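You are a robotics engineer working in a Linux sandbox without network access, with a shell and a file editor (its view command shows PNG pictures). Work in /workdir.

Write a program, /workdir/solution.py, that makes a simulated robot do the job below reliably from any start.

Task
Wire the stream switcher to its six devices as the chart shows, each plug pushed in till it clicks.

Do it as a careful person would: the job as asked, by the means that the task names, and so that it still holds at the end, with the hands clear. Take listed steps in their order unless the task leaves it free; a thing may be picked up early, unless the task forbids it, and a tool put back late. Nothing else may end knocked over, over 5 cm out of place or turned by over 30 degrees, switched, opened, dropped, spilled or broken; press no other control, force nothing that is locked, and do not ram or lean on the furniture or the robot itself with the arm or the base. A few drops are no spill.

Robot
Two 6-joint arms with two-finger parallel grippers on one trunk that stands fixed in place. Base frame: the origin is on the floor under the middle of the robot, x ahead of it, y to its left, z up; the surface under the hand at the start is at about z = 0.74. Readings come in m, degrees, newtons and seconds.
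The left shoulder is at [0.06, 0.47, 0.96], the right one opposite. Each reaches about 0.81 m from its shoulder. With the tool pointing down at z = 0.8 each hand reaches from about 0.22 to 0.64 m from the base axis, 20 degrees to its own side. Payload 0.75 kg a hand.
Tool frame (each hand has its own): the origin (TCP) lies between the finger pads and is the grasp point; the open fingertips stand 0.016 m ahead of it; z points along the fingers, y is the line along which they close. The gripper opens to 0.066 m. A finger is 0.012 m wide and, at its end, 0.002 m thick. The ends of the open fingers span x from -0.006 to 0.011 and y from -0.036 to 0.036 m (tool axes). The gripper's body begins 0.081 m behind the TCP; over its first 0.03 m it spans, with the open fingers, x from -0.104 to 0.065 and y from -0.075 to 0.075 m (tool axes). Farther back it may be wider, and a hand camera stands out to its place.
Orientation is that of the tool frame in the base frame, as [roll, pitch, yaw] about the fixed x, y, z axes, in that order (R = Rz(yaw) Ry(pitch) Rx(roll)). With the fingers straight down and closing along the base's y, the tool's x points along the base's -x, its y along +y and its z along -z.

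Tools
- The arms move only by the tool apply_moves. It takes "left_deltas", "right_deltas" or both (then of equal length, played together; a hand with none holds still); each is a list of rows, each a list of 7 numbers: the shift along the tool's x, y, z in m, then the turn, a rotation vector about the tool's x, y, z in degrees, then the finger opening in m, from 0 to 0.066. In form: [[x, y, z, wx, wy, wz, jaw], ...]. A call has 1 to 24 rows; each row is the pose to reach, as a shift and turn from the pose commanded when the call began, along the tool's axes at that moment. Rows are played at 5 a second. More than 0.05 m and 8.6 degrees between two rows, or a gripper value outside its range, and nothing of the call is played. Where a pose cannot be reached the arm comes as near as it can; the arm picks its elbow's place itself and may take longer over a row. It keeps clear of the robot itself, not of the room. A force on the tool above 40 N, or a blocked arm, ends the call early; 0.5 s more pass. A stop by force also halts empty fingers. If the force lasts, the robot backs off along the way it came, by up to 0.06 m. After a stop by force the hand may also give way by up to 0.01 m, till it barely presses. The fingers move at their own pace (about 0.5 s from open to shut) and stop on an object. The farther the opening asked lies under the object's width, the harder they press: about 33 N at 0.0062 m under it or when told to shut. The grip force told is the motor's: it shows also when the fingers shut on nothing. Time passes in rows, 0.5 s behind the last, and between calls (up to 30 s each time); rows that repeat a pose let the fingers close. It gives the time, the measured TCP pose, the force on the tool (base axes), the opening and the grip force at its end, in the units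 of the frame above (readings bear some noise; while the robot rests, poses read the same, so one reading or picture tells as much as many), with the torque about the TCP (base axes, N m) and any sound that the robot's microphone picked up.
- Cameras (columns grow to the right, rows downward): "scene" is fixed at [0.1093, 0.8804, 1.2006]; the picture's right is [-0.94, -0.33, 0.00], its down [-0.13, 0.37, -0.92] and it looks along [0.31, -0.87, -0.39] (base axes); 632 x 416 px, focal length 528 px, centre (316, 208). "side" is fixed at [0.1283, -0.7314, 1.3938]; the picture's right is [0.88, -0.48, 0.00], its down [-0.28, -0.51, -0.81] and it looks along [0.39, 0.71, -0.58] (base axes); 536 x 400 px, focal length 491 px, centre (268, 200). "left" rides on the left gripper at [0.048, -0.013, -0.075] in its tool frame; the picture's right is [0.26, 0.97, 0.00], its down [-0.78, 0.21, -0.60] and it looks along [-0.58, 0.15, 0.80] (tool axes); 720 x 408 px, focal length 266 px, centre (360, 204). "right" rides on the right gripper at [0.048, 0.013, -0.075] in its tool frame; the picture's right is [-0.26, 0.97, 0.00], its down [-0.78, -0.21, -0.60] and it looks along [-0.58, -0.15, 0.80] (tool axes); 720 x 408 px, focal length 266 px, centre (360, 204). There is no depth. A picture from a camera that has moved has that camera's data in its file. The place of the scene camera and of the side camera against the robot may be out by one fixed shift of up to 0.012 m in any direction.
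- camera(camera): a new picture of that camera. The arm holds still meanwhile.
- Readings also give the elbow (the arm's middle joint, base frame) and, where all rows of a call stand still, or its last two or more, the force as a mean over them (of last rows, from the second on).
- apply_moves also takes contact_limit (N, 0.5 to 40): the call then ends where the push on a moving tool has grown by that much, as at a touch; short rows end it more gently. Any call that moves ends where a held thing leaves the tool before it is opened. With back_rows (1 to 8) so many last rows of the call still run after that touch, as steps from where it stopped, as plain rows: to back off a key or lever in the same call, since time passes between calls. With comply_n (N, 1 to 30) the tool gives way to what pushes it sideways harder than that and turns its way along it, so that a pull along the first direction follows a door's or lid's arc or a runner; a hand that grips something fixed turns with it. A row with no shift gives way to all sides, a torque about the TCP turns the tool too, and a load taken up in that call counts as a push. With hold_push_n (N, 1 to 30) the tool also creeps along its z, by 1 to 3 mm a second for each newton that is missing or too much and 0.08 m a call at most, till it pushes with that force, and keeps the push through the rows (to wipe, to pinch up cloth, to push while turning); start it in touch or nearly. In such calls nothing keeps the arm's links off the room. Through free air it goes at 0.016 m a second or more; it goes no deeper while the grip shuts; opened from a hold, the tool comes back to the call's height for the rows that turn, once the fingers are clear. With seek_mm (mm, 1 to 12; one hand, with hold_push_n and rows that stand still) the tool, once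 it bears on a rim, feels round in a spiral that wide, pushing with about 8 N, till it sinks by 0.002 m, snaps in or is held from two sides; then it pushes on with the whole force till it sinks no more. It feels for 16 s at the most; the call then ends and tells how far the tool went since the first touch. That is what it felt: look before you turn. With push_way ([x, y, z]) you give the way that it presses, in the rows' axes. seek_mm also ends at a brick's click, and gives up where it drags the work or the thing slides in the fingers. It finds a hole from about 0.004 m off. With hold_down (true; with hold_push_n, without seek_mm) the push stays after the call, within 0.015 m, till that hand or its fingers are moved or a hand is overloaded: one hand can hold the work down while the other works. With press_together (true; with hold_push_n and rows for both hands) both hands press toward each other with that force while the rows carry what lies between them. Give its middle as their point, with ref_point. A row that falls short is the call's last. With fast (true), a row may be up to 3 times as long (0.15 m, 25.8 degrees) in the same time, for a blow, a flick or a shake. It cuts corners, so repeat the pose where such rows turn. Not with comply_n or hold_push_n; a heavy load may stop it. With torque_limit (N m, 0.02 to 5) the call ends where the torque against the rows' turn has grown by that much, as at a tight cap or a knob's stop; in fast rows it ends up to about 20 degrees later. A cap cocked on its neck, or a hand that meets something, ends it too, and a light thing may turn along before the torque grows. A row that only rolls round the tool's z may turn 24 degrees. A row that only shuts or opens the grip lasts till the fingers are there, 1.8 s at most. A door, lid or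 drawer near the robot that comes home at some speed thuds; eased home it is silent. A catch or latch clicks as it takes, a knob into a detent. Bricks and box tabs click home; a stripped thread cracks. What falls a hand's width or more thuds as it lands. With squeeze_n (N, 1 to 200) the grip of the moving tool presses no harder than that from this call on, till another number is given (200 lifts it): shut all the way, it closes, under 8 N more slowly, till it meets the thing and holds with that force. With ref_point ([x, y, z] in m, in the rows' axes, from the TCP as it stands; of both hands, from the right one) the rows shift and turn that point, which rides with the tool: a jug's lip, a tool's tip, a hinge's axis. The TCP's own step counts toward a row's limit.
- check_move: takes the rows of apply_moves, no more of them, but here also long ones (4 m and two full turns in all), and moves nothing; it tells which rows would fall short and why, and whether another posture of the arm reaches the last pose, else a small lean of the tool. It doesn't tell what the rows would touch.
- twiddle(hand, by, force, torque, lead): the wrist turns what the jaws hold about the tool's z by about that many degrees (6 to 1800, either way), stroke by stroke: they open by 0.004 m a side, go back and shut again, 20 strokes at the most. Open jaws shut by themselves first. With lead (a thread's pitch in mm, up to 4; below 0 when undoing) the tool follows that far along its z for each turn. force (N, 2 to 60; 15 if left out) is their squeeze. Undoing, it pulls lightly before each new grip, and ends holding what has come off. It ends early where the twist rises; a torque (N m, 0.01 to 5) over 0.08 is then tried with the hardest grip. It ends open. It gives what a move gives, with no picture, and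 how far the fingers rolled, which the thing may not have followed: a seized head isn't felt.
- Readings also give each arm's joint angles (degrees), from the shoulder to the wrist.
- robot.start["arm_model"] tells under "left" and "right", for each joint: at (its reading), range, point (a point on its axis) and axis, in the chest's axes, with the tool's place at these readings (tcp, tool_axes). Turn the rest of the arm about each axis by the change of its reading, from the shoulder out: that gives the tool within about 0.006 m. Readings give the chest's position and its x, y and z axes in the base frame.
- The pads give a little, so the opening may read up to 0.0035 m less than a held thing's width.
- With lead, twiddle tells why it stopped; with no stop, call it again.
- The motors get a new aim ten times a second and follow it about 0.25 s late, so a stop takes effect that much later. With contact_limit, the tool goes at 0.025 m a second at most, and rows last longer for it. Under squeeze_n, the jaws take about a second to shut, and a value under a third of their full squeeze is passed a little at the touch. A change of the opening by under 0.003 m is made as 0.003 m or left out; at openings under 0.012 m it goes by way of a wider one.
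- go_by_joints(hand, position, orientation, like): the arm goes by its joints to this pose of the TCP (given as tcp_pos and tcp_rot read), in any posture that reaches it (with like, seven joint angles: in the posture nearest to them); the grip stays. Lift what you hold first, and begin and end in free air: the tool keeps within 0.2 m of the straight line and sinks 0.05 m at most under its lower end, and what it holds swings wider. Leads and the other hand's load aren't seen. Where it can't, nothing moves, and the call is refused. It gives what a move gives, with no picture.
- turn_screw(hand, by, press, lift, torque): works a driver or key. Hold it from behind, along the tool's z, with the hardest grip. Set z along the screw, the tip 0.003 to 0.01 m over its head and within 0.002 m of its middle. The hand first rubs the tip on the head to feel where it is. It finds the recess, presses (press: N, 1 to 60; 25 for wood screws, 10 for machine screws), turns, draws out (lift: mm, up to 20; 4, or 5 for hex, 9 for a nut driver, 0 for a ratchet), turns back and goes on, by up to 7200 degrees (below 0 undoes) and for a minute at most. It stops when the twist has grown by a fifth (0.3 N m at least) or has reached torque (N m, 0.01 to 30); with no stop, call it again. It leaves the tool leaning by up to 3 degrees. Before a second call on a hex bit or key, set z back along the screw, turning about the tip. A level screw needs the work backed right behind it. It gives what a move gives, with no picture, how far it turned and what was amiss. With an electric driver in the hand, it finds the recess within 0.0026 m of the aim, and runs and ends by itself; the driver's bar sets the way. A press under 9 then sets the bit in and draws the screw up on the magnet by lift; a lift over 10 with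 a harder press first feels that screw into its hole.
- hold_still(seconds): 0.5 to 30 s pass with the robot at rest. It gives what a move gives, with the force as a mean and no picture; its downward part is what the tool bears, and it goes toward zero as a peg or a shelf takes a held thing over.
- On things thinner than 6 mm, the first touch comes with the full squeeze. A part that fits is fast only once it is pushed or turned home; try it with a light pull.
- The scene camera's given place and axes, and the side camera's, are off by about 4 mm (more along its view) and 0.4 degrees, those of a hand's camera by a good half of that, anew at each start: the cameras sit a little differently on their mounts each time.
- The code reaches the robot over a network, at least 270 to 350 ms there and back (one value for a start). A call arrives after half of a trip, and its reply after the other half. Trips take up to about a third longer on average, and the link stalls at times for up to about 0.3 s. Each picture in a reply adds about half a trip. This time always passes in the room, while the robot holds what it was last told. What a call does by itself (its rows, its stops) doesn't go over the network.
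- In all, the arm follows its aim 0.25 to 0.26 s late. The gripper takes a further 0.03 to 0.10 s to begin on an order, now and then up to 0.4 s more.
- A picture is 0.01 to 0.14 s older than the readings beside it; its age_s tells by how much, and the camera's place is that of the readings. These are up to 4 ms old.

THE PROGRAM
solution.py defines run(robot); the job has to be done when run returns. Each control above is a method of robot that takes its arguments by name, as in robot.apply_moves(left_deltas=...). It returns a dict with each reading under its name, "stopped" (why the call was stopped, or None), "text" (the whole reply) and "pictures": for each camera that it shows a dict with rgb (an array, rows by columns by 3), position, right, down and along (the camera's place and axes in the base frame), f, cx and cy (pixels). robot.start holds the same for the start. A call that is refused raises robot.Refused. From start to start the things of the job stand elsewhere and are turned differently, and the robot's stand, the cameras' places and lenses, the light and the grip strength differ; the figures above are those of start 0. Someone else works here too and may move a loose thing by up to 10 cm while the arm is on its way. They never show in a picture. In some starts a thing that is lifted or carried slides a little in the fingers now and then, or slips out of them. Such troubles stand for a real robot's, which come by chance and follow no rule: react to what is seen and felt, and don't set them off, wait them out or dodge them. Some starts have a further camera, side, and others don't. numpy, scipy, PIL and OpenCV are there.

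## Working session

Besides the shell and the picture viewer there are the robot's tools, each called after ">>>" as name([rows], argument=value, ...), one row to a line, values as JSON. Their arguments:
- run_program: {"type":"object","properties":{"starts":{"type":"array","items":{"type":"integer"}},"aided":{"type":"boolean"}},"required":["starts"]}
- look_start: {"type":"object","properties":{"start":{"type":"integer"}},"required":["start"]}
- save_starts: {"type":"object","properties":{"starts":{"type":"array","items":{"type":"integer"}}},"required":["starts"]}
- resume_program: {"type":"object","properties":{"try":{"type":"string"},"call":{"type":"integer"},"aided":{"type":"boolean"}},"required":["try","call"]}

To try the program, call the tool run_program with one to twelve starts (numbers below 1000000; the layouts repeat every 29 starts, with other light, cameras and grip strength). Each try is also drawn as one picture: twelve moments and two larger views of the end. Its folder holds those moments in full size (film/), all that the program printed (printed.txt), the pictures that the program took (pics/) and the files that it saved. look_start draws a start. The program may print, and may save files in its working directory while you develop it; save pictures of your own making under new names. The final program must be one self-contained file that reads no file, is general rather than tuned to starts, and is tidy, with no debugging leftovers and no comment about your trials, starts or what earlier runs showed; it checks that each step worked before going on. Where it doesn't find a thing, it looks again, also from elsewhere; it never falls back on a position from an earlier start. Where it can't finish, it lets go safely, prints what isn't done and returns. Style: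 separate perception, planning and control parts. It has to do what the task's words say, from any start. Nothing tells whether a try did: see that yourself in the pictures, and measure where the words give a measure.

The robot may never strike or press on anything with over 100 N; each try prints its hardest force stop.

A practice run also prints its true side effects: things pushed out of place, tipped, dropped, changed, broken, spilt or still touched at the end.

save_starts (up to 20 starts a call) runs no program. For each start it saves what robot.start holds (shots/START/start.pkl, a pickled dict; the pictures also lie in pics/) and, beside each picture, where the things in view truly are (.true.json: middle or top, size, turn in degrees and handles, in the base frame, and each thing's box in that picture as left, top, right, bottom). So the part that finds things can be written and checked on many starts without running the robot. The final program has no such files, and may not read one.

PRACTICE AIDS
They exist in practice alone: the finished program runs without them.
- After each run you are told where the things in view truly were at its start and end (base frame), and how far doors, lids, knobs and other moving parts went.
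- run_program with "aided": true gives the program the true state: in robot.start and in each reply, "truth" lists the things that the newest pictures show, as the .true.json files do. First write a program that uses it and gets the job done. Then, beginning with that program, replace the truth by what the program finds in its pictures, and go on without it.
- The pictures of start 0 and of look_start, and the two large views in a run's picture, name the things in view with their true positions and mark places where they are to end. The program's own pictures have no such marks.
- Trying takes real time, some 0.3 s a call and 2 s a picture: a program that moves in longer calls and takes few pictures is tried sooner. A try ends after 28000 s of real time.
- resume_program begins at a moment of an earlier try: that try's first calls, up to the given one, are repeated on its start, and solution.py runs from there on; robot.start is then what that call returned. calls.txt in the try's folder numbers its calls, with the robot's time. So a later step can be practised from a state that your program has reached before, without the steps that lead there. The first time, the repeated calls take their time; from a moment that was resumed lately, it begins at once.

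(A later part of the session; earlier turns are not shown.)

View /workdir/view/a.png

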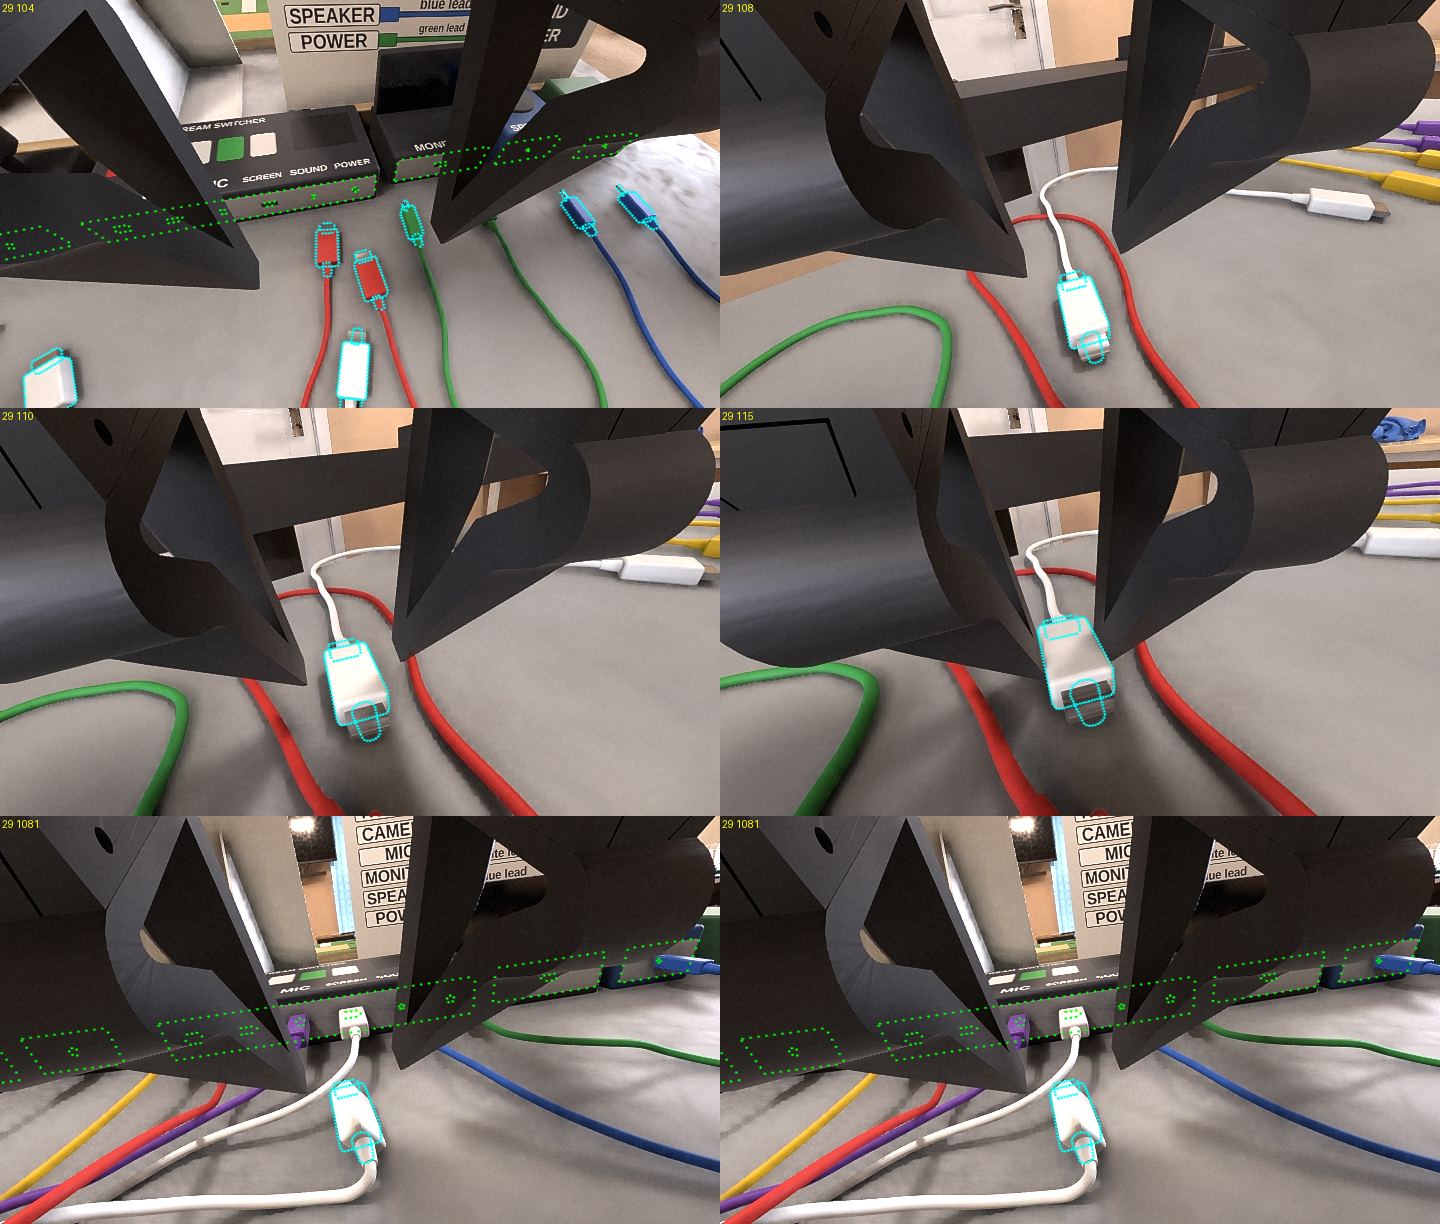

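```bash
cd /workdir; dev/sum.sh 018_start33 | cut -c1-200 | head -24; awk '/^== #3[0-9][0-9] router/{f=1} /#425 /{f=0} f' runs/018_start33/dbg.txt | cut -c1-200
```

```text
##### 018_start33 snaps 15 steps 45  real 4511 cpu 202 calls 1617
#39 spot r(474,-29,-8) z746 l r(493,-27,0)|
#65 monitor w(464,46,2) z744 s0.96 r lean34| !! #79 the plug cannot be pushed home with this grip
#89 monitor w(494,-140,-3) z746 s0.95 r lean28| h0 SNAP12
#133 switcher w(468,95,55) z744 s0.88 l lean28| h0 SNAP31 !! #191 search purple True
#191 switcher p(474,391,-26) z746 l lean19| h0 SNAP26
#240 spot y(462,241,-4) z746 l y(518,266,0)|
#259 mic p(451,366,69) z746 l| h0 SNAP19
#305 switcher y(517,268,5) z746 l| h0 SNAP15
#340 router y(472,320,34) z746 l lean22| h0 !! #396 STOP the force on the tool passed its limit at 40 N (t h0.5 h-1 !! #430 the robot has let off the push !! #434 the plug cannot be pushed home with t
#442 router y(532,523,6) z748 l lean19 back24 pull9| h0 h0.5 !! #480 the robot has let off the push h-1 h1.5 !! #507 the robot has let off the push h0 !! #521 the robot has let off the push !! #525 th
#534 spot y(529,532,6) z748 l lean16 pull9 y(480,556,0)| !! #547 STOP the force on the tool passed its limit at 40 N (t
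#555 spot y(490,539,7) z749 l lean19 back12 y(480,556,0)|
#574 spot y(494,540,5) z749 l lean19 back12 y(480,556,0)| !! #588 STOP the force on the tool passed its limit at 40 N (t POP !! #591 STOP the force on the tool passed its limit at 40 N (t
#614 camera r(491,-28,-8) z746 l lean25| h0 SNAP16 !! #655 search red True
#655 switcher r(470,-30,-75) z747 l| h0 SNAP22
#699 spot b(456,-305,-6) z746 r b(517,-303,0)|
#719 power g(505,-262,-20) z746 r lean25| h0 SNAP23
#760 switcher g(531,-188,22) z747 r lean28| h0 SNAP25
#800 switcher b(515,-304,-5) z746 r lean34| h0 SNAP18
#838 speaker b(469,-407,-81) z745 r| h0 SNAP18
#882 drag y(461,240,-63) z746 s0.00 l lean25 back0 y(393,258,-7)|
#896 switcher y(449,207,-27) z746 l lean22 back12 gap2| !! #911 the plug cannot be pushed home with this grip
#921 switcher y(487,154,-25) z747 l lean28| h0 SNAP22
== #340 router y(472,320,34) z746 s1.00 l lean22 back18 gap7 pull0 
  #341 t531 la [443.5 299.4 817.9] F[-3.9, 4.1, 2.7] w29.9  
  look 342 {'rou': 1.0, 'cam': 1.0, 'mic': 0.99}  
    sight [471.2 319.8 746.5][-0.   0.1 34.9] s1.00 seen1.00 b0.06 from [471.8 319.7 746.3][-0.8  0.5 34.4]
  #343 t533 la [449.3 304.9 779.4] F[-4.7, 3.1, 3.8] w29.9  
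  look 344 {'rou': 1.0, 'cam': 1.0, 'mic': 1.0}  
    sight [471.1 319.7 746.7][-0.1 -0.5 34.7] s1.00 seen1.00 b-0.02 from [471.2 319.8 746.5][-0.   0.1 34.9]
  #345 t535 la [456.4 308.3 759.7] F[-5.1, 2.9, 3.4] w29.9  
  #346 t536 la [457.9 308.  759.5] F[-6.6, 4.0, 2.0] w15.1  
  look 347 {'rou': 1.0, 'mic': 1.0}  
    grasped [-12.3   0.3  18.8][179.7 -22.4 178.7] s1.00 b0.29 sd0.5 from [-12.    2.3  18.5][-179.9  -21.6 -179.8]
  #348 t539 la [456.1 308.1 782.3] F[-0.5, -0.4, -5.7] w14.8  
  look 349 {'rou': 1.0, 'mic': 1.0}  held [-12.4   0.3  18.7][179.9 -22.2 178.5] s0.98 b0.12
  #350 t543 la [508.1 439.1 808.1] F[-3.7, 0.4, 2.5] w14.8  
  look 351 {'cam': 1.0, 'mic': 1.0}  held [-12.3   0.4  18.8][179.8 -22.4 178.6] s1.00 b0.05
  #352 t544 la [512.4 448.8 793.7] F[-6.9, -0.4, 2.5] w14.8  
  look 353 {'rou': 1.0} [566.8 437.4   0.1] held [-12.2   0.3  18.9][179.8 -22.5 178.7] s1.00 b0.23
  #354 t548 la [533.6 438.9 775.7] F[-7.4, 0.0, 3.5] w14.8  
  look 355 {'rou': 1.0} [567.1 437.4   0.1] held [-12.2   0.3  18.9][179.7 -22.6 178.8] s1.00 b0.40
  #356 t551 la [533.6 436.9 775.9] F[-8.0, -0.5, 2.0] w14.8  
   lined h0.0 [-2.  -0.3  0.2][-0.2 -0.1  0.2]
  #357 t553 la [537.5 436.6 776.5] F[-11.2, 0.3, 4.6] w14.8  
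    push ff0 [ 1.8 -0.7  0.6][-0.   0.3 -0.2] u[ 3.8 -0.4]
  look 358 {'rou': 1.0} [566.7 437.4  -0.3] held [-12.3   0.3  18.8][179.7 -22.4 178.7] s1.00 b0.37 eng
  #359 t555 la [538.5 436.7 776.6] F[-13.4, -0.5, 6.2] w14.8  
    push ff0 [ 3.3 -0.8  0.8][-0.   0.2  0.1] u[1. 0.]
  #360 t556 la [538.7 436.7 776.6] F[-12.1, -0.3, 6.5] w14.8  
    push ff0 [ 3.5 -0.8  0.8][-0.   0.2  0.1] u[1.2 0. ]
  look 361 {'rou': 1.0} [567.2 437.4  -0.2] held [-12.3   0.3  18.8][179.7 -22.4 178.7] s1.00 b0.37 eng
   entered True [ 3.1 -0.8  0.8][-0.   0.2  0.1] u[0. 0.]
  #362 t558 la [539.8 436.7 777. ] F[-9.8, 1.7, 5.1] w14.8  
    push ff0 [ 4.2 -0.7  1.2][-0.   0.1  0.2] u[1.1 0.2]
  #363 t560 la [541.  436.9 776.6] F[-12.9, 1.2, 6.4] w14.8  
    push ff0 [ 5.4 -0.4  0.8][-0.   0.1  0.2] u[2.3 0.4]
  #364 t562 la [541.5 436.9 776.6] F[-15.0, 0.7, 6.4] w14.8  
    push ff0 [ 5.9 -0.5  0.8][-0.   0.2  0.2] u[2.8 0.4]
  #365 t563 la [542.2 436.7 776.7] F[-15.6, -0.1, 6.5] w14.8  
    push ff2 [ 6.5 -0.7  0.7][0.2 0.5 0. ] u[3.4 0.1]
  #366 t565 la [542.9 436.8 776.5] F[-19.9, 0.9, 6.4] w14.8  
    push ff4 [ 7.2 -0.7  0.7][ 0.3  0.4 -0.1] u[4.1 0.2]
  #367 t566 la [543.3 436.8 776.6] F[-20.9, 1.2, 5.5] w14.8  
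    push ff6 [ 7.6 -0.6  0.7][-0.   0.4  0.1] u[4.5 0.3]
  #368 t568 la [545.4 436.9 776.7] F[-15.3, 1.3, 1.5] w14.8  
    push ff8 [ 9.8 -0.6  1. ][-0.1 -0.1 -0.2] u[6.8 0.2]
  look 369 {'rou': 1.0} [567.9 437.4  -0.6] held [-12.3   0.3  18.8][179.7 -22.4 178.7] s0.86 b0.42 eng
  #370 t570 la [547.5 437.2 776.5] F[-20.8, 1.8, 0.2] w14.8  
    push ff8 [11.2 -0.2  1. ][ 0.  -0.3  0.1] u[2.1 0.3]
  #371 t571 la [547.7 437.2 776.5] F[-24.6, 0.4, 4.5] w14.8  
    push ff8 [11.4 -0.3  0.9][ 0.  -0.1 -0. ] u[2.3 0.3]
  #372 t573 la [547.9 437.2 776.5] F[-29.0, 2.1, 5.1] w14.8  
    push ff10 [11.6 -0.2  0.8][-0.1 -0.   0.3] u[2.5 0.4]
  #373 t574 la [548.  437.  776.6] F[-32.8, 1.9, 7.4] w14.8  
    push ff12 [11.6 -0.5  0.9][-0.1  0.1  0.2] u[2.5 0.1]
  #374 t576 la [548.1 437.  776.5] F[-32.5, 2.5, 7.5] w14.8  
    push ff12 [11.7 -0.5  0.8][-0.1  0.1  0.2] u[2.6 0.1]
  #375 t578 la [548.1 437.  776.4] F[-32.5, 1.8, 8.1] w14.8  
    push ff12 [11.7 -0.4  0.6][-0.1  0.1  0.3] u[2.6 0.2]
  #376 t579 la [548.2 437.  776.4] F[-31.0, 2.2, 8.4] w14.8  
    push ff12 [11.8 -0.4  0.7][0.  0.1 0.2] u[2.7 0.1]
  #377 t581 la [548.2 437.  776.4] F[-32.8, 1.8, 9.4] w14.8  
    push ff14 [11.8 -0.4  0.7][0.  0.1 0.2] u[2.7 0.1]
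  #378 t582 la [548.3 436.9 776.3] F[-31.3, 0.8, 8.8] w14.8  
    push ff14 [11.9 -0.5  0.6][0.  0.1 0.2] u[2.8 0. ]
  #379 t584 la [548.4 436.9 776.2] F[-36.6, 0.2, 8.0] w14.8  
    push ff16 [12.1 -0.6  0.5][-0.3  0.1  0.2] u[ 3. -0.]
  #380 t585 la [548.  436.8 776.3] F[-0.9, 0.6, 4.5] w14.8  
  look 381 {'rou': 1.0} [569.  437.5  -0.1] held [-12.3   0.3  18.8][179.7 -22.4 178.7] s0.92 b0.54 eng
  #382 t587 la [548.  436.6 776.6] F[-15.9, 1.6, 7.2] w14.8  
    push ff0 [10.4 -0.8  0.6][0.3 0.7 0. ] u[ 0. -0.]
  #383 t589 la [548.1 436.6 776.6] F[-12.2, -0.4, 8.4] w14.8  
    push ff2 [10.5 -0.8  0.5][-0.   0.8  0.2] u[0.1 0. ]
  #384 t590 la [548.2 436.7 776.5] F[-16.4, 0.2, 8.9] w14.8  
    push ff4 [10.5 -0.7  0.4][-0.2  0.8  0.1] u[0.1 0. ]
  #385 t592 la [548.3 436.7 776.4] F[-18.6, 0.2, 10.3] w14.8  
    push ff6 [10.6 -0.7  0.3][-0.2  0.8  0.2] u[0.2 0.1]
  #386 t593 la [548.4 436.8 776.3] F[-18.3, 0.5, 9.6] w14.8  
    push ff8 [10.7 -0.6  0.3][-0.   0.7 -0. ] u[0.3 0.1]
  #387 t595 la [548.5 436.7 776.2] F[-19.2, 0.9, 8.6] w14.8  
    push ff10 [10.8 -0.6  0.2][0.1 0.6 0.1] u[0.4 0.1]
  #388 t596 la [548.5 436.7 776.1] F[-22.7, 0.2, 8.3] w14.8  
    push ff12 [10.9 -0.7  0.2][-0.   0.5  0.1] u[0.5 0.1]
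  #389 t598 la [548.8 436.8 775.8] F[-24.9, 0.6, 9.2] w14.8  
    push ff14 [11.2 -0.6 -0.1][-0.   0.4  0.1] u[0.8 0.2]
  #390 t599 la [548.8 436.8 775.7] F[-32.0, 2.0, 9.0] w14.8  
    push ff16 [11.2 -0.6 -0.2][ 0.1  0.4 -0.1] u[0.8 0.1]
  #391 t601 la [548.8 436.8 775.7] F[-32.3, 1.7, 9.1] w14.8  
    push ff16 [11.2 -0.6 -0.2][ 0.1  0.4 -0.1] u[0.8 0.1]
  #392 t602 la [548.9 436.7 775.7] F[-34.4, 0.3, 8.4] w14.8  
    push ff16 [11.3 -0.6 -0.2][-0.   0.4  0.1] u[0.9 0.1]
  #393 t604 la [548.9 436.8 775.6] F[-30.9, 0.6, 7.6] w14.8  
    push ff16 [11.3 -0.5 -0.3][-0.   0.4  0.2] u[0.9 0.3]
  #394 t608 la [554.  436.6 775.3] F[-32.1, 1.3, -2.0] w14.8  
    push ff18 [16.8 -1.   0.4][-0.4 -1.4 -0.3] u[ 6.4 -0.3] rock
  look 395 {'rou': 1.0} [573.7 437.4  -0.9] held [-7.2  0.5 16.7][179.7 -22.4 178.8] s1.00 b0.78 slid eng
  #396 t611 la [554.1 436.6 775. ] F[0.1, 0.2, 5.1] w14.8 STOP 3 (left hand): the force on the tool passed its limit at 40 N (the readings are from after the stop); the commanded 
!! #396 stopped in row 3 (left hand): the force on the tool passed its limit at 40 N (the readings
  #397 t612 la [538.  437.7 775.6] F[11.5, 0.7, -4.3] w14.8  
  look 398 {'rou': 0.73} [575.1 437.8  -0.2] held [-7.2  0.4 16.7][179.7 -22.5 179.1] s1.00 b0.85
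  #399 t615 la [519.3 448.4 785.9] F[8.9, -1.9, -9.1] w14.8  
  look 400 {'rou': 0.56} [576.  438.   -0.8] held [-7.2  0.4 16.7][179.6 -22.6 179.1] s1.00 b0.83
  #401 t619 la [544.4 438.  775.3] F[-13.8, 0.7, 7.7] w14.8  
  look 402 {'rou': 0.77} [578.9 438.5   0.3] held [-7.2  0.4 16.7][179.5 -22.6 179.2] s1.00 b0.85
  #403 t622 la [546.7 437.1 775. ] F[-13.0, 0.3, 6.4] w14.8  
  #404 t624 la [544.7 436.7 775.4] F[-12.1, 0.3, 5.1] w14.8  
  #405 t627 la [545.4 437.6 775.2] F[-13.5, 0.4, 5.5] w14.8  
   lined h0.5 [-7.4 -0.5 -0.6][ 0.1  0.1 -0.4]
  #406 t629 la [551.3 437.2 775.4] F[-11.0, -0.2, 3.7] w14.8  
    push ff0 [-1.6 -0.9 -0.4][-0.   0.2 -0.3] u[ 5.9 -0.4]
  look 407 {'rou': 0.77} [586.7 435.4   1. ] held [-7.2  0.4 16.7][179.5 -22.6 179.3] s1.00 b0.87
  #408 t632 la [551.6 436.9 775.5] F[-8.8, 2.1, 2.7] w14.8  
    push ff0 [-9.   2.6 -0.3][0.1 0.3 0. ] u[0.2 0.1]
  #409 t633 la [552.2 436.4 775.5] F[-6.2, 0.3, 0.5] w14.8  
    push ff2 [-8.4  2.1 -0.2][0.  0.2 0.1] u[ 0.9 -0.4]
  #410 t639 la [553.7 436.7 775.6] F[-3.5, 0.9, -1.4] w14.8  
    rub [-6.8  2.5  0. ][-0.1 -0.2  0.6] u[2.4 0. ]
  look 411 {'rou': 0.81} [589.2 434.5   1. ] held [-7.2  0.4 16.7][179.5 -22.6 179.5] s1.00 b0.88
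  #412 t646 la [554.1 437.  775.5] F[-10.6, 1.5, 3.3] w14.8  
    rub [-9.1  3.8 -0.2][0.1 0.1 0.6] u[0.3 0.3]
  #413 t648 la [554.1 437.1 775.5] F[-12.9, 2.0, 1.9] w14.8  
    push ff4 [-9.1  3.9 -0.2][0.1 0.2 0.5] u[0.3 0.3]
  #414 t649 la [554.1 437.2 775.5] F[-4.1, -0.1, 4.4] w14.8  
   entered False [-9.1  3.9 -0.2][0.1 0.2 0.3] u[0.3 0.3]
  #415 t650 la [551.3 436.4 775.3] F[10.8, -1.2, -5.5] w14.8  
  look 416 {'rou': 0.77} [588.  434.4   1.2] held [-7.1  0.3 16.7][179.4 -22.6 179.6] s1.00 b0.87
  #417 t652 la [531.7 444.1 785.4] F[9.1, -0.9, -7.6] w14.8  
  look 418 {'rou': 0.0} [588.  434.4   1.2] held [-7.1  0.4 16.8][179.4 -22.8 179.5] s1.00 b0.89
  #419 t655 la [533.1 421.  789.1] F[-0.5, 1.8, -7.3] w14.8  
  look 420 {'rou': 0.92} [581.8 439.3  -4.3] held [-7.1  0.4 16.8][179.3 -22.8 179.5] s1.00 b0.88
  #421 t659 la [549.6 438.9 775.8] F[-14.5, 0.6, 9.4] w14.8  
  look 422 {'rou': 0.61} [585.5 442.5  -5.3] held [-7.1  0.4 16.8][179.3 -22.7 179.7] s1.00 b0.90
  #423 t663 la [550.1 439.  774.8] F[-22.4, -0.7, 13.3] w14.8  
  #424 t665 la [548.8 442.2 774.6] F[-22.4, -0.2, 13.4] w14.8  
```

```bash
cd /workdir/dev; cat zoom2.py; python3 zoom2.py 018_start33:353,361,381,395,398,400,407,420
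```

```text
from lib import *
ims=[];lb=[]
for arg in sys.argv[1:]:
    run,ns=arg.split(':'); L=[e for e in log(run) if e['kind']=='look']
    for n in ns.split(','):
        e=next(e for e in L if e['n']>=int(n))
        s=sight_of(run,e); g=min(2.5,190/np.percentile(s.grey,85)); k=3; im=canvas(s,k,g)
        for c,T in e.get('plugs',[])[-1:]:
            for pc in plug_pieces(c): dots(im,s.outline(pc,T,6)[1],(0,255,255),k)
            m=s.project(place(T,(-0.008,0,0)))
        x,y=int(m[0]*k),int(m[1]*k)
        ims.append(np.ascontiguousarray(im[max(0,y-210):y+170,x-120:x+120][::-1,::-1])); lb.append(run[9:]+' '+str(e['n']))
mont(ims,'/workdir/view/a.png',7,1,labels=lb)
```

View /workdir/view/a.png

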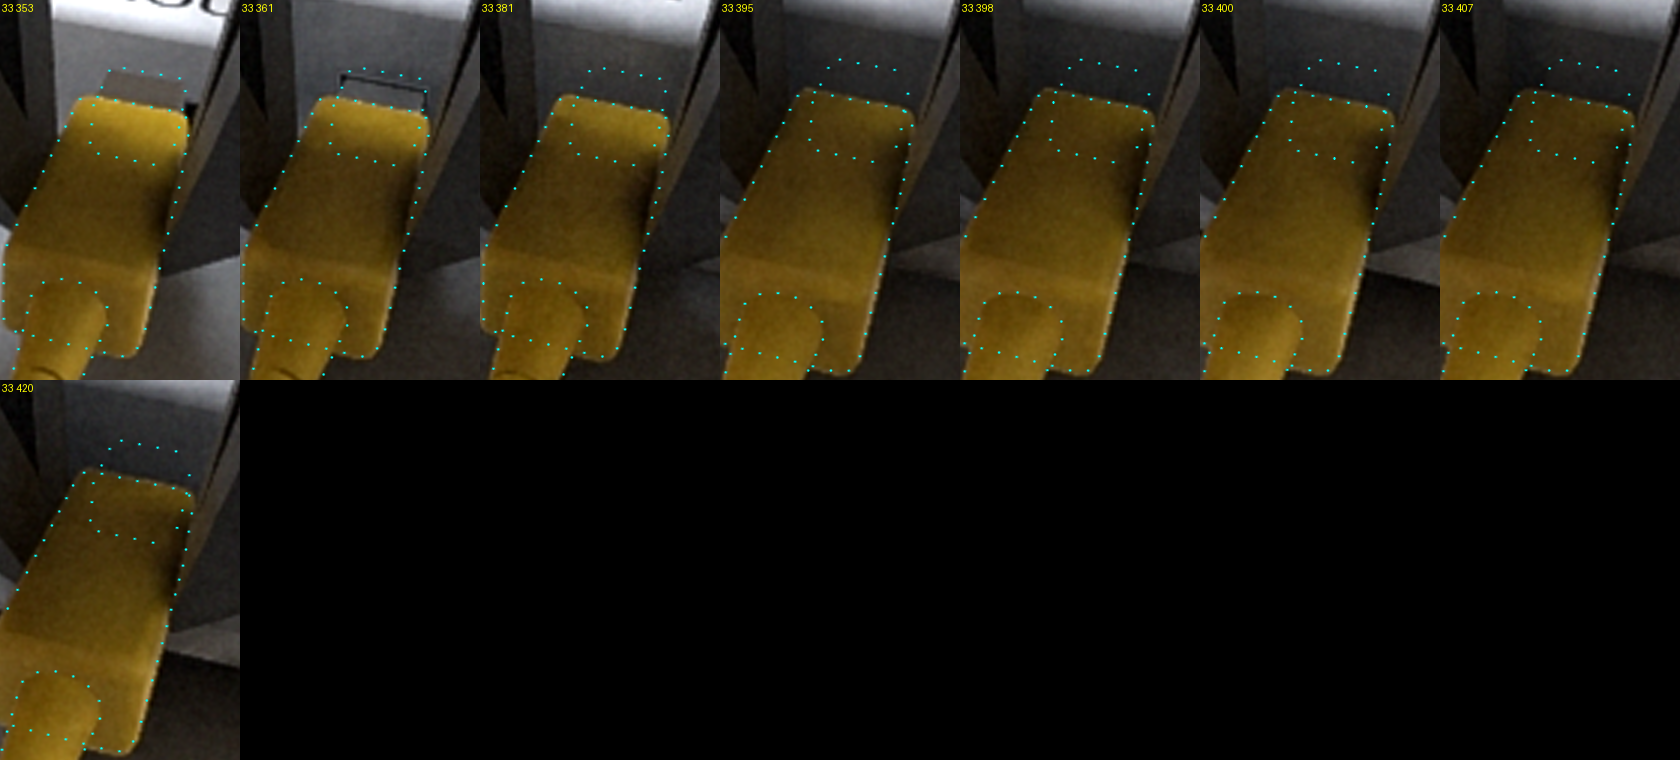

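```bash
cd /workdir; for x in "29 #599" "37 #6[0-9][0-9]" "53 #(1[89]|2[0-3])[0-9]"; do set -- $x; echo "=== $1"; awk "/^== $2 /{f=1} /left in/{if(f){print;exit}} f" runs/018_start$1/dbg.txt | awk '/entered True/{g=1} g' | grep -E "push|look|STOP|left in" | cut -c1-95 | awk '{printf "%s\n",$0}' | head -22; done; grep -c . runs/018_start33/calls.txt; grep -l "left in" runs/01[5-8]*/dbg.txt
```

```text
=== 29
    push ff0 [ 3.2 -0.7  0.4][ 0.1  0.2 -0.1] u[0.1 0. ]
    push ff2 [ 3.2 -0.8  0.4][0.1 0.2 0. ] u[ 0.1 -0.1]
    push ff4 [ 3.4 -1.1  0.4][ 0.   0.2 -0. ] u[ 0.3 -0.3]
    push ff6 [ 5.9 -0.8  0.5][-0.2  0.  -0.2] u[ 2.8 -0.1]
    push ff6 [ 6.8 -0.6  0.2][-0.1  0.1  0.1] u[3.7 0.2]
    push ff6 [ 6.9 -0.6  0.3][-0.2  0.1  0.2] u[3.8 0.1]
    push ff8 [ 7.3 -1.   0.3][-0.3  0.2  0. ] u[ 4.2 -0.2]
    push ff10 [ 7.5 -1.2  0.4][-0.4  0.2  0.1] u[ 4.4 -0.4]
    push ff12 [ 8.1 -1.9  0.1][-0.5  0.2 -0.1] u[ 5.  -1.1]
    push ff14 [10.2 -1.5  0.2][-0.8  0.  -0.2] u[ 7.1 -0.8]
  look 634 {'swi': 0.99} [552.2  29.4  -1. ] held [-10.5  -0.5  21.3][ 179.3  -30.6 -178.3] s0.
    push ff14 [12.7 -0.2  0.3][-0.7  0.1 -0.1] u[2.4 0. ]
    push ff14 [12.7 -0.3  0.3][-0.6  0.2 -0.1] u[ 2.4 -0.1]
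    push ff16 [12.8 -0.5  0.1][-0.6  0.3  0. ] u[ 2.4 -0.3]
    push ff18 [14.1 -1.1 -0.5][-0.4  0.2 -1. ] u[ 3.8 -0.9] rock
    push ff18 [14.1 -1.1 -0.5][-0.4  0.3 -0.9] u[ 3.8 -0.9]
    push ff18 [15.6 -0.6 -0.6][-0.7  0.2 -0.3] u[ 5.2 -0.4] rock
    push ff18 [15.7 -0.7 -0.6][-0.5  0.2 -0.2] u[ 5.3 -0.5]
    push ff18 [17.  -1.  -0.8][-0.4  0.2 -0.8] u[ 6.7 -0.8] rock
  look 643 {'swi': 1.0} [552.4  29.1  -1. ] held [-7.8 -0.6 19.7][ 179.3  -30.6 -178.4] s0.86 b
    push ff18 [13.4 -0.9 -0.3][-0.4  0.2 -0.7] u[ 0.  -0.1]
    push ff18 [15.  -0.8 -0.5][-0.8  0.2 -0.4] u[ 1.6 -0. ] rock
=== 37
    push ff0 [ 4.8 -1.4  1. ][-0.   0.4 -0.6] u[ 0.2 -0. ]
    push ff2 [ 5.  -1.4  1. ][ 0.   0.4 -0.3] u[ 0.4 -0. ]
    push ff4 [ 7.2 -4.   0.9][-0.2 -0.2 -0.2] u[ 2.6 -2.6]
    push ff4 [ 7.6 -4.3  0.9][-0.2  0.  -0.2] u[ 3.  -2.9]
    push ff6 [ 8.  -5.2  1. ][-0.3  0.  -0.2] u[ 3.4 -3.8]
    push ff8 [ 8.3 -5.2  1. ][-0.3  0.  -0.2] u[ 3.7 -3.8]
    push ff10 [ 8.9 -4.8  1. ][-0.3 -0.1 -0.4] u[ 4.3 -3.4]
    push ff12 [12.6 -4.9  2.5][-0.2 -0.9 -0.6] u[ 8.  -3.5]
  look 649 {'swi': 0.99}  
  look 652 {'swi': 0.99, 'mon': 1.0}  
  look 656 {'swi': 1.0, 'mon': 0.98}  
  look 658 {'swi': 1.0}  
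  look 664 {'swi': 1.0}  
  look 666 {'swi': 1.0}  held [-5.8 -0.1 19.9][179.7 -27.4 178.5] s0.94 b-0.08
  look 668 {'swi': 1.0, 'rou': 1.0, 'cam': 1.0, 'mic': 0.99}  held [-5.9  0.1 19.8][179.7 -27.3
  look 670 {'cam': 1.0} [570.2 327.2  -0.3] held [-5.8  0.  19.9][179.8 -27.4 178.3] s0.91 b-0.
  look 672 {'cam': 1.0} [570.1 327.3  -0.3] held [-5.7 -0.1 19.9][179.7 -27.4 178.7] s1.00 b0.1
    push ff0 [-1.2 -0.5 -0.5][0.3 0.3 0. ] u[1.1 0.2]
  look 676 {'cam': 1.0} [570.2 327.4  -0.3] held [-5.7 -0.1 19.9][179.5 -27.4 178.9] s1.00 b0.1
    push ff0 [-1.2 -0.6 -0.5][ 0.2  0.4 -0.2] u[ 0.1 -0.1]
    push ff2 [-1.2 -0.7 -0.4][ 0.4  0.3 -0. ] u[ 0.1 -0.1]
  look 680 {'cam': 1.0} [570.  327.2  -0.1] held [-5.7 -0.  20. ][179.5 -27.7 178.3] s0.76 b0.4
=== 53
    push ff0 [4.3 0.2 0.6][-0.1 -0.1  0.5] u[0.7 0.1]
    push ff2 [4.4 0.3 0.5][0.1 0.2 0.3] u[0.8 0.2]
    push ff4 [7.1 0.3 0.5][ 0.3 -0.2 -0.2] u[3.5 0.2]
    push ff4 [7.6 0.3 0.6][ 0.2 -0.2 -0.1] u[4.  0.2]
    push ff6 [8.  0.3 0.5][0.1 0.1 0.3] u[4.4 0.2]
    push ff8 [8.5 0.3 0.5][ 0.2  0.1 -0. ] u[4.9 0.2]
    push ff10 [9.2 0.4 0.4][0.2 0.1 0.1] u[5.6 0.3]
    push ff12 [12.   0.4  0.6][ 0.6 -0.2  0.3] u[8.4 0.3]
  look 232 {'spe': 1.0} [ 517.  -172.7    0.5] held [-11.8  -0.1  20.3][-179.8  -26.2  180. ] s
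    push ff12 [13.   0.2  0.8][ 0.4 -0.4  0.2] u[1.8 0. ]
    push ff12 [13.1  0.2  0.2][ 0.4 -0.2  0.2] u[1.9 0.1]
    push ff14 [13.2  0.2  0. ][0.4 0.1 0. ] u[2.  0.1]
    push ff16 [13.3  0.3 -0. ][ 0.7  0.2 -0.2] u[2.1 0.2]
    push ff18 [15.4  0.2 -0.3][ 0.7  0.1 -0. ] u[4.2 0.1] rock
    push ff18 [15.4  0.3 -0.2][0.6 0.2 0. ] u[4.2 0.2]
    push ff20 [18.4  0.1 -0.1][ 0.8 -0.1 -0.3] u[ 7.2 -0. ] rock
  look 240 {'spe': 1.0} [ 516.7 -172.5    0.3] held [-8.1 -0.3 18.4][-179.7  -26.2  179.9] s0.9
    push ff20 [14.6 -0.1 -0.5][ 0.8 -0.   0.1] u[0.1 0.2]
    push ff20 [17.5 -0.1 -0.2][ 0.8  0.1 -0.3] u[3.  0.1] rock
    push ff20 [17.5 -0.  -0.3][ 0.7  0.  -0.2] u[3.  0.2]
    push ff20 [19.5  0.4 -1.2][0.6 0.1 0.2] u[5.1 0.6] rock
    push ff20 [19.6  0.4 -1.3][0.6 0.3 0.2] u[5.1 0.6]
1617
runs/015_start0/dbg.txt
runs/015_start13/dbg.txt
runs/015_start17/dbg.txt
runs/015_start4/dbg.txt
runs/015_start9/dbg.txt
runs/016_start1/dbg.txt
runs/016_start2/dbg.txt
runs/018_start25/dbg.txt
runs/018_start29/dbg.txt
runs/018_start37/dbg.txt
runs/018_start53/dbg.txt
```

```bash
cd /workdir; grep "left in" runs/01[5-8]*/dbg.txt; awk "/^== #66[0-9] |^== #65[0-9] /{f=1} /left in/{if(f){print;exit}} f" runs/018_start37/dbg.txt | tail -42 | cut -c1-150; for r in 016_start1 016_start2; do echo == $r; grep -B45 "left in" runs/$r/dbg.txt | grep -E "^==|push|look|STOP|left in" | cut -c1-100 | head -30; done
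```

```text
runs/015_start0/dbg.txt:!! #656 left in [17.4 -1.4  2.4][ 0.4 -0.7  0.5]
runs/015_start13/dbg.txt:!! #397 left in [ 4.1 -0.9 -1.2][ 0.1  0.2 -0.6]
runs/015_start13/dbg.txt:!! #480 left in [ 4.  -1.2 -0.4][ 1.1 -1.6 -1.9]
runs/015_start13/dbg.txt:!! #567 left in [ 3.6 -1.7 -0.3][ 0.  -1.1 -1.2]
runs/015_start13/dbg.txt:!! #1348 left in [ 0.6  3.8 -4.4][-0.1 -3.5  2.1]
runs/015_start17/dbg.txt:!! #639 left in [10.6 -1.2  0.1][ 0.3 -0.1  0.3]
runs/015_start17/dbg.txt:!! #1505 left in [ 6.9  0.9 -0.1][-0.5 -0.4 -0.5]
runs/015_start4/dbg.txt:!! #597 left in [ 8.8 -0.7  0.3][ 0.7 -0.1 -0.1]
runs/015_start9/dbg.txt:!! #443 left in [ 6.7  0.8 -2.7][-0.6  0.1 -0.2]
runs/015_start9/dbg.txt:!! #778 left in [8.9 4.6 0.8][ 0.3 -0.1  0.3]
runs/016_start1/dbg.txt:!! #431 left in [22.9 -1.5  0.6][-0.   0.3 -0.4]
runs/016_start2/dbg.txt:!! #79 left in [3.5 0.4 1. ][ 0.1 -5.3 -0.5]
runs/018_start25/dbg.txt:!! #268 left in [53.7  1.3  0.1][ 0.6 -0.3  1.1]
runs/018_start25/dbg.txt:!! #747 left in [32.   7.1  2.5][ 1.1  0.8 -2.2]
runs/018_start29/dbg.txt:!! #662 left in [15.1 -0.6 -0.2][-0.5  0.1  0.3]
runs/018_start37/dbg.txt:!! #714 left in [10.4 -0.2 -1.5][-0.3  0.8 -1.6]
runs/018_start53/dbg.txt:!! #262 left in [15.8  0.9 -2.7][-0.   0.1 -1.1]
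  #694 t1073 la [554.8 326.7 778.2] F[-30.2, 4.3, 7.5] w18.8  
    push ff12 [ 7.9 -0.4  0. ][-0.2  0.5  0.2] u[ 2.1 -0.2]
  #695 t1074 la [554.8 326.6 778.1] F[-23.9, 0.2, 7.2] w18.8  
    push ff14 [ 7.9 -0.5 -0.1][-0.3  0.4  0.3] u[ 2.1 -0.3]
  #696 t1076 la [555.1 326.5 777.8] F[-31.3, 2.7, 7.5] w18.8  
    push ff16 [ 8.2 -0.6 -0.4][-0.5  0.5  0.2] u[ 2.4 -0.4]
  #697 t1081 la [557.7 326.6 778.5] F[-27.8, 4.2, -1.5] w18.8  
    push ff18 [11.  -0.9  0.6][-1.  -0.4 -0.4] u[ 5.2 -0.7] rock
  #698 t1082 la [557.8 326.5 778.4] F[-35.9, 5.9, 3.3] w18.8  
    push ff18 [11.2 -0.9  0.6][-1.  -0.4 -0.2] u[ 5.3 -0.7]
  #699 t1086 la [559.6 327.  779. ] F[-2.3, 0.3, 2.2] w18.8 STOP 12 (left hand): the force on the tool passed its limit at 42 N (the readings are from
!! #699 stopped in row 12 (left hand): the force on the tool passed its limit at 42 N (the reading
  look 700 {'cam': 0.97} [569.9 327.4  -0.2] held [-2.9  0.2 20. ][ 179.1  -29.6 -179.6] s0.96 b1.14 slid eng
  #701 t1088 la [559.4 326.6 777.5] F[-13.0, 0.9, 15.6] w18.8  
    push ff0 [10.6 -0.1 -1.9][0.6 1.  0. ] u[ 0.4 -0.1]
  #702 t1090 la [559.4 326.6 777.5] F[-16.0, 3.7, 13.7] w18.8  
    push ff2 [10.6 -0.1 -1.9][0.5 1.  0.2] u[ 0.4 -0. ]
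  #703 t1091 la [559.3 326.5 777.3] F[-13.8, 0.9, 14.8] w18.8  
    push ff4 [10.6 -0.3 -1.9][0.4 0.7 0. ] u[ 0.4 -0.2]
  #704 t1093 la [559.3 326.5 777.3] F[-17.7, 1.4, 13.4] w18.8  
    push ff6 [10.6 -0.2 -1.9][0.4 0.8 0.2] u[ 0.5 -0.1]
  #705 t1094 la [559.3 326.4 777.3] F[-20.8, 3.9, 10.6] w18.8  
    push ff8 [10.6 -0.3 -1.9][0.3 0.7 0.2] u[ 0.5 -0.3]
  #706 t1096 la [559.3 326.3 777.2] F[-21.3, 2.0, 11.5] w18.8  
    push ff10 [10.6 -0.5 -2. ][0.3 0.7 0.1] u[ 0.5 -0.4]
  #707 t1097 la [559.3 326.3 777. ] F[-23.8, 1.7, 12.7] w18.8  
    push ff12 [10.6 -0.6 -2.2][0.2 0.6 0.2] u[ 0.5 -0.5]
  #708 t1099 la [559.6 326.2 777.1] F[-26.5, 2.2, 11.0] w18.8  
    push ff14 [11.  -0.7 -2.1][0.1 0.6 0. ] u[ 0.8 -0.6]
  #709 t1100 la [559.8 326.4 777. ] F[-32.0, 4.7, 11.1] w18.8  
    push ff16 [11.1 -0.7 -2.2][-0.2  0.7 -0.1] u[ 0.9 -0.6]
  #710 t1102 la [559.8 326.3 777. ] F[-32.3, 2.8, 9.3] w18.8  
    push ff16 [11.1 -0.7 -2.2][-0.2  0.7 -0.1] u[ 0.9 -0.7]
  #711 t1103 la [559.8 326.3 777. ] F[-32.3, 3.9, 10.3] w18.8  
    push ff16 [11.1 -0.7 -2.2][-0.2  0.7 -0.1] u[ 0.9 -0.7]
  #712 t1105 la [559.8 326.3 777. ] F[-31.4, 3.1, 10.1] w18.8  
    push ff16 [11.1 -0.7 -2.2][-0.2  0.7 -0.1] u[ 0.9 -0.7]
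  #713 t1106 la [559.8 326.3 777. ] F[-31.5, 3.6, 8.7] w18.8  
    push ff16 [11.1 -0.7 -2.2][-0.2  0.7 -0.1] u[ 0.9 -0.7]
  #714 t1109 la [559.1 327.4 777.8] F[-2.9, -0.3, 6.9] w18.8 STOP 9 (left hand): the force on the tool passed its limit at 49 N (the readings are from
!! #714 stopped in row 9 (left hand): the force on the tool passed its limit at 49 N (the readings
!! #714 left in [10.4 -0.2 -1.5][-0.3  0.8 -1.6]
== 016_start1
    push ff2 [ 4.8 -0.6 -0.1][-0.2  0.1 -0.1] u[ 2.9 -0.7]
  look 409 {'swi': 1.0} [553.7 -71.4  -1.4] held [-5.9 -0.  26.4][-179.9  -44.   179.5] s0.97 b0.18 
    push ff0 [ 6.1  0.1 -0.1][ 0.   0.1 -0.2] u[1.2 0.5]
    push ff0 [ 6.6  0.1 -0.1][ 0.   0.1 -0.2] u[1.7 0.5]
    push ff2 [ 8.5  0.  -0.2][0.2 0.1 0. ] u[3.6 0.4]
    push ff2 [10.  -0.  -0.5][ 0.2  0.2 -0. ] u[5.1 0.3]
    push ff2 [10.8  0.2 -0.7][ 0.2  0.2 -0.1] u[5.9 0.6]
    push ff4 [11.7  0.2 -0.5][-0.1  0.2 -0.2] u[6.8 0.6]
  look 416 {'swi': 0.99} [553.8 -71.3  -1.4] held [-5.9 -0.  26.4][-179.9  -44.   179.5] s0.88 b0.29
    push ff4 [11.7  0.2 -0.6][-0.1  0.2 -0.2] u[0.1 0.1]
    push ff6 [13.7 -0.2 -0.5][-0.   0.2  0. ] u[ 2.1 -0.3]
    push ff6 [14.5 -0.3 -0.1][-0.1  0.1  0. ] u[ 2.8 -0.4]
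    push ff8 [17.1 -0.3  0.6][0.1 0.2 0.1] u[ 5.4 -0.4]
    push ff8 [17.7 -0.3  0.2][-0.   0.3 -0.2] u[ 6.1 -0.4]
  look 422 {'swi': 0.99} [553.8 -71.3  -1.4] held [-5.9 -0.  26.4][-179.9  -44.   179.5] s0.69 b0.44
    push ff10 [18.7 -0.3  0.4][-0.2  0.3  0. ] u[ 0.9 -0.1]
    push ff10 [19.  -0.2  0.5][-0.2  0.3  0. ] u[1.2 0.1]
    push ff12 [19.4 -0.4  0.5][-0.2  0.3 -0.1] u[ 1.6 -0.1]
    push ff14 [20.6 -1.2  0.5][-0.3  0.3 -0.2] u[ 2.8 -1. ]
    push ff14 [20.6 -1.4  0.4][-0.3  0.4 -0.4] u[ 2.8 -1.1]
    push ff16 [20.6 -1.5  0.4][-0.2  0.4 -0.5] u[ 2.8 -1.2]
    push ff18 [20.7 -1.4  0.3][-0.1  0.4 -0.5] u[ 2.9 -1.1]
    push ff20 [20.9 -1.4  0.4][-0.   0.3 -0.6] u[ 3.2 -1.2]
  #431 t643 ra [524.6 -50.6 778.8] F[3.0, 2.4, -2.2] w12.9 STOP 3 (right hand): the arm was blocked;
!! #431 left in [22.9 -1.5  0.6][-0.   0.3 -0.4]
== 016_start2
  look 51 {'swi': 1.0}  held [-7.7 -0.1 22.4][ 179.1  -31.7 -178.4] s0.66 b0.16
  look 53 {'swi': 1.0, 'mon': 1.0, 'spe': 0.98, 'pow': 0.85}  held [-7.6 -0.1 22.4][ 179.2  -31.8 -1
  look 55 {'mon': 1.0} [ 563.9 -264.6   -0.1] held [-7.7 -0.1 22.4][ 179.1  -31.7 -178.5] s0.84 b0.1
  look 57 {'mon': 1.0} [ 564.1 -264.6   -0.2] held [-7.8 -0.1 22.3][ 179.3  -31.4 -178.7] s0.90 b0.2
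    push ff0 [-1.2 -0.9 -2.1][-0.2  0.5 -0.1] u[1.5 1. ]
  look 60 {'mon': 0.98} [ 564.4 -264.4   -0.3] held [-7.9 -0.1 22.1][ 179.3  -30.9 -178.9] s0.86 b0.
    push ff0 [-1.5 -0.9 -1.6][ 0.   0.3 -0.1] u[0.1 0.2]
    push ff2 [-0.  -0.3 -0.8][-0.2  0.   0.5] u[1.6 0.8]
  look 63 {'mon': 0.89} [ 564.4 -264.6   -0.3] held [-7.6 -0.  22.4][ 179.3  -31.8 -178.6] s0.42 b0.
    push ff2 [ 1.5 -0.  -1.7][-0.2  0.4 -0. ] u[1.6 0. ]
  look 65 {'mon': 1.0} [ 564.5 -264.4   -0.3] held [-7.6 -0.  22.4][ 179.3  -31.8 -178.6] s0.47 b0.4
    push ff2 [ 1.4 -0.2 -1.7][-0.1  0.4 -0. ] u[ 0.1 -0. ]
    push ff5 [ 1.7 -0.2 -1.9][-0.1  0.3  0.2] u[0.4 0.1]
    push ff7 [ 2.  -0.2 -1.9][-0.   0.2 -0.1] u[0.8 0. ]
  look 70 {'mon': 0.98} [ 564.4 -264.5   -0.3] held [-7.6 -0.  22.4][ 179.3  -31.8 -178.6] s0.39 b0.
    push ff9 [ 2.3 -0.2 -1.6][-0.1  0.4 -0.1] u[ 0.2 -0. ]
    push ff11 [ 3.   0.1 -1.3][ 0.1  0.2 -0.4] u[1.  0.3]
  look 73 {'mon': 1.0} [ 564.5 -264.4   -0.4] held [-7.6 -0.  22.4][ 179.3  -31.8 -178.6] s0.38 b0.6
    push ff13 [ 3.1  0.1 -1.6][-0.   0.3 -0.1] u[0.3 0. ]
    push ff15 [ 3.3  0.1 -1.5][ 0.1  0.3 -0.2] u[0.5 0. ]
  look 76 {'mon': 1.0} [ 564.6 -264.4   -0.3] held [-7.6 -0.  22.4][ 179.3  -31.8 -178.6] s0.33 b0.8
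  look 79 {'mon': 1.0} [ 553.6 -267.2    0.6] held [-8.3  0.1 20.9][ 179.7  -26.8 -179.6] s0.98 b0.1
!! #79 left in [3.5 0.4 1. ][ 0.1 -5.3 -0.5]
```

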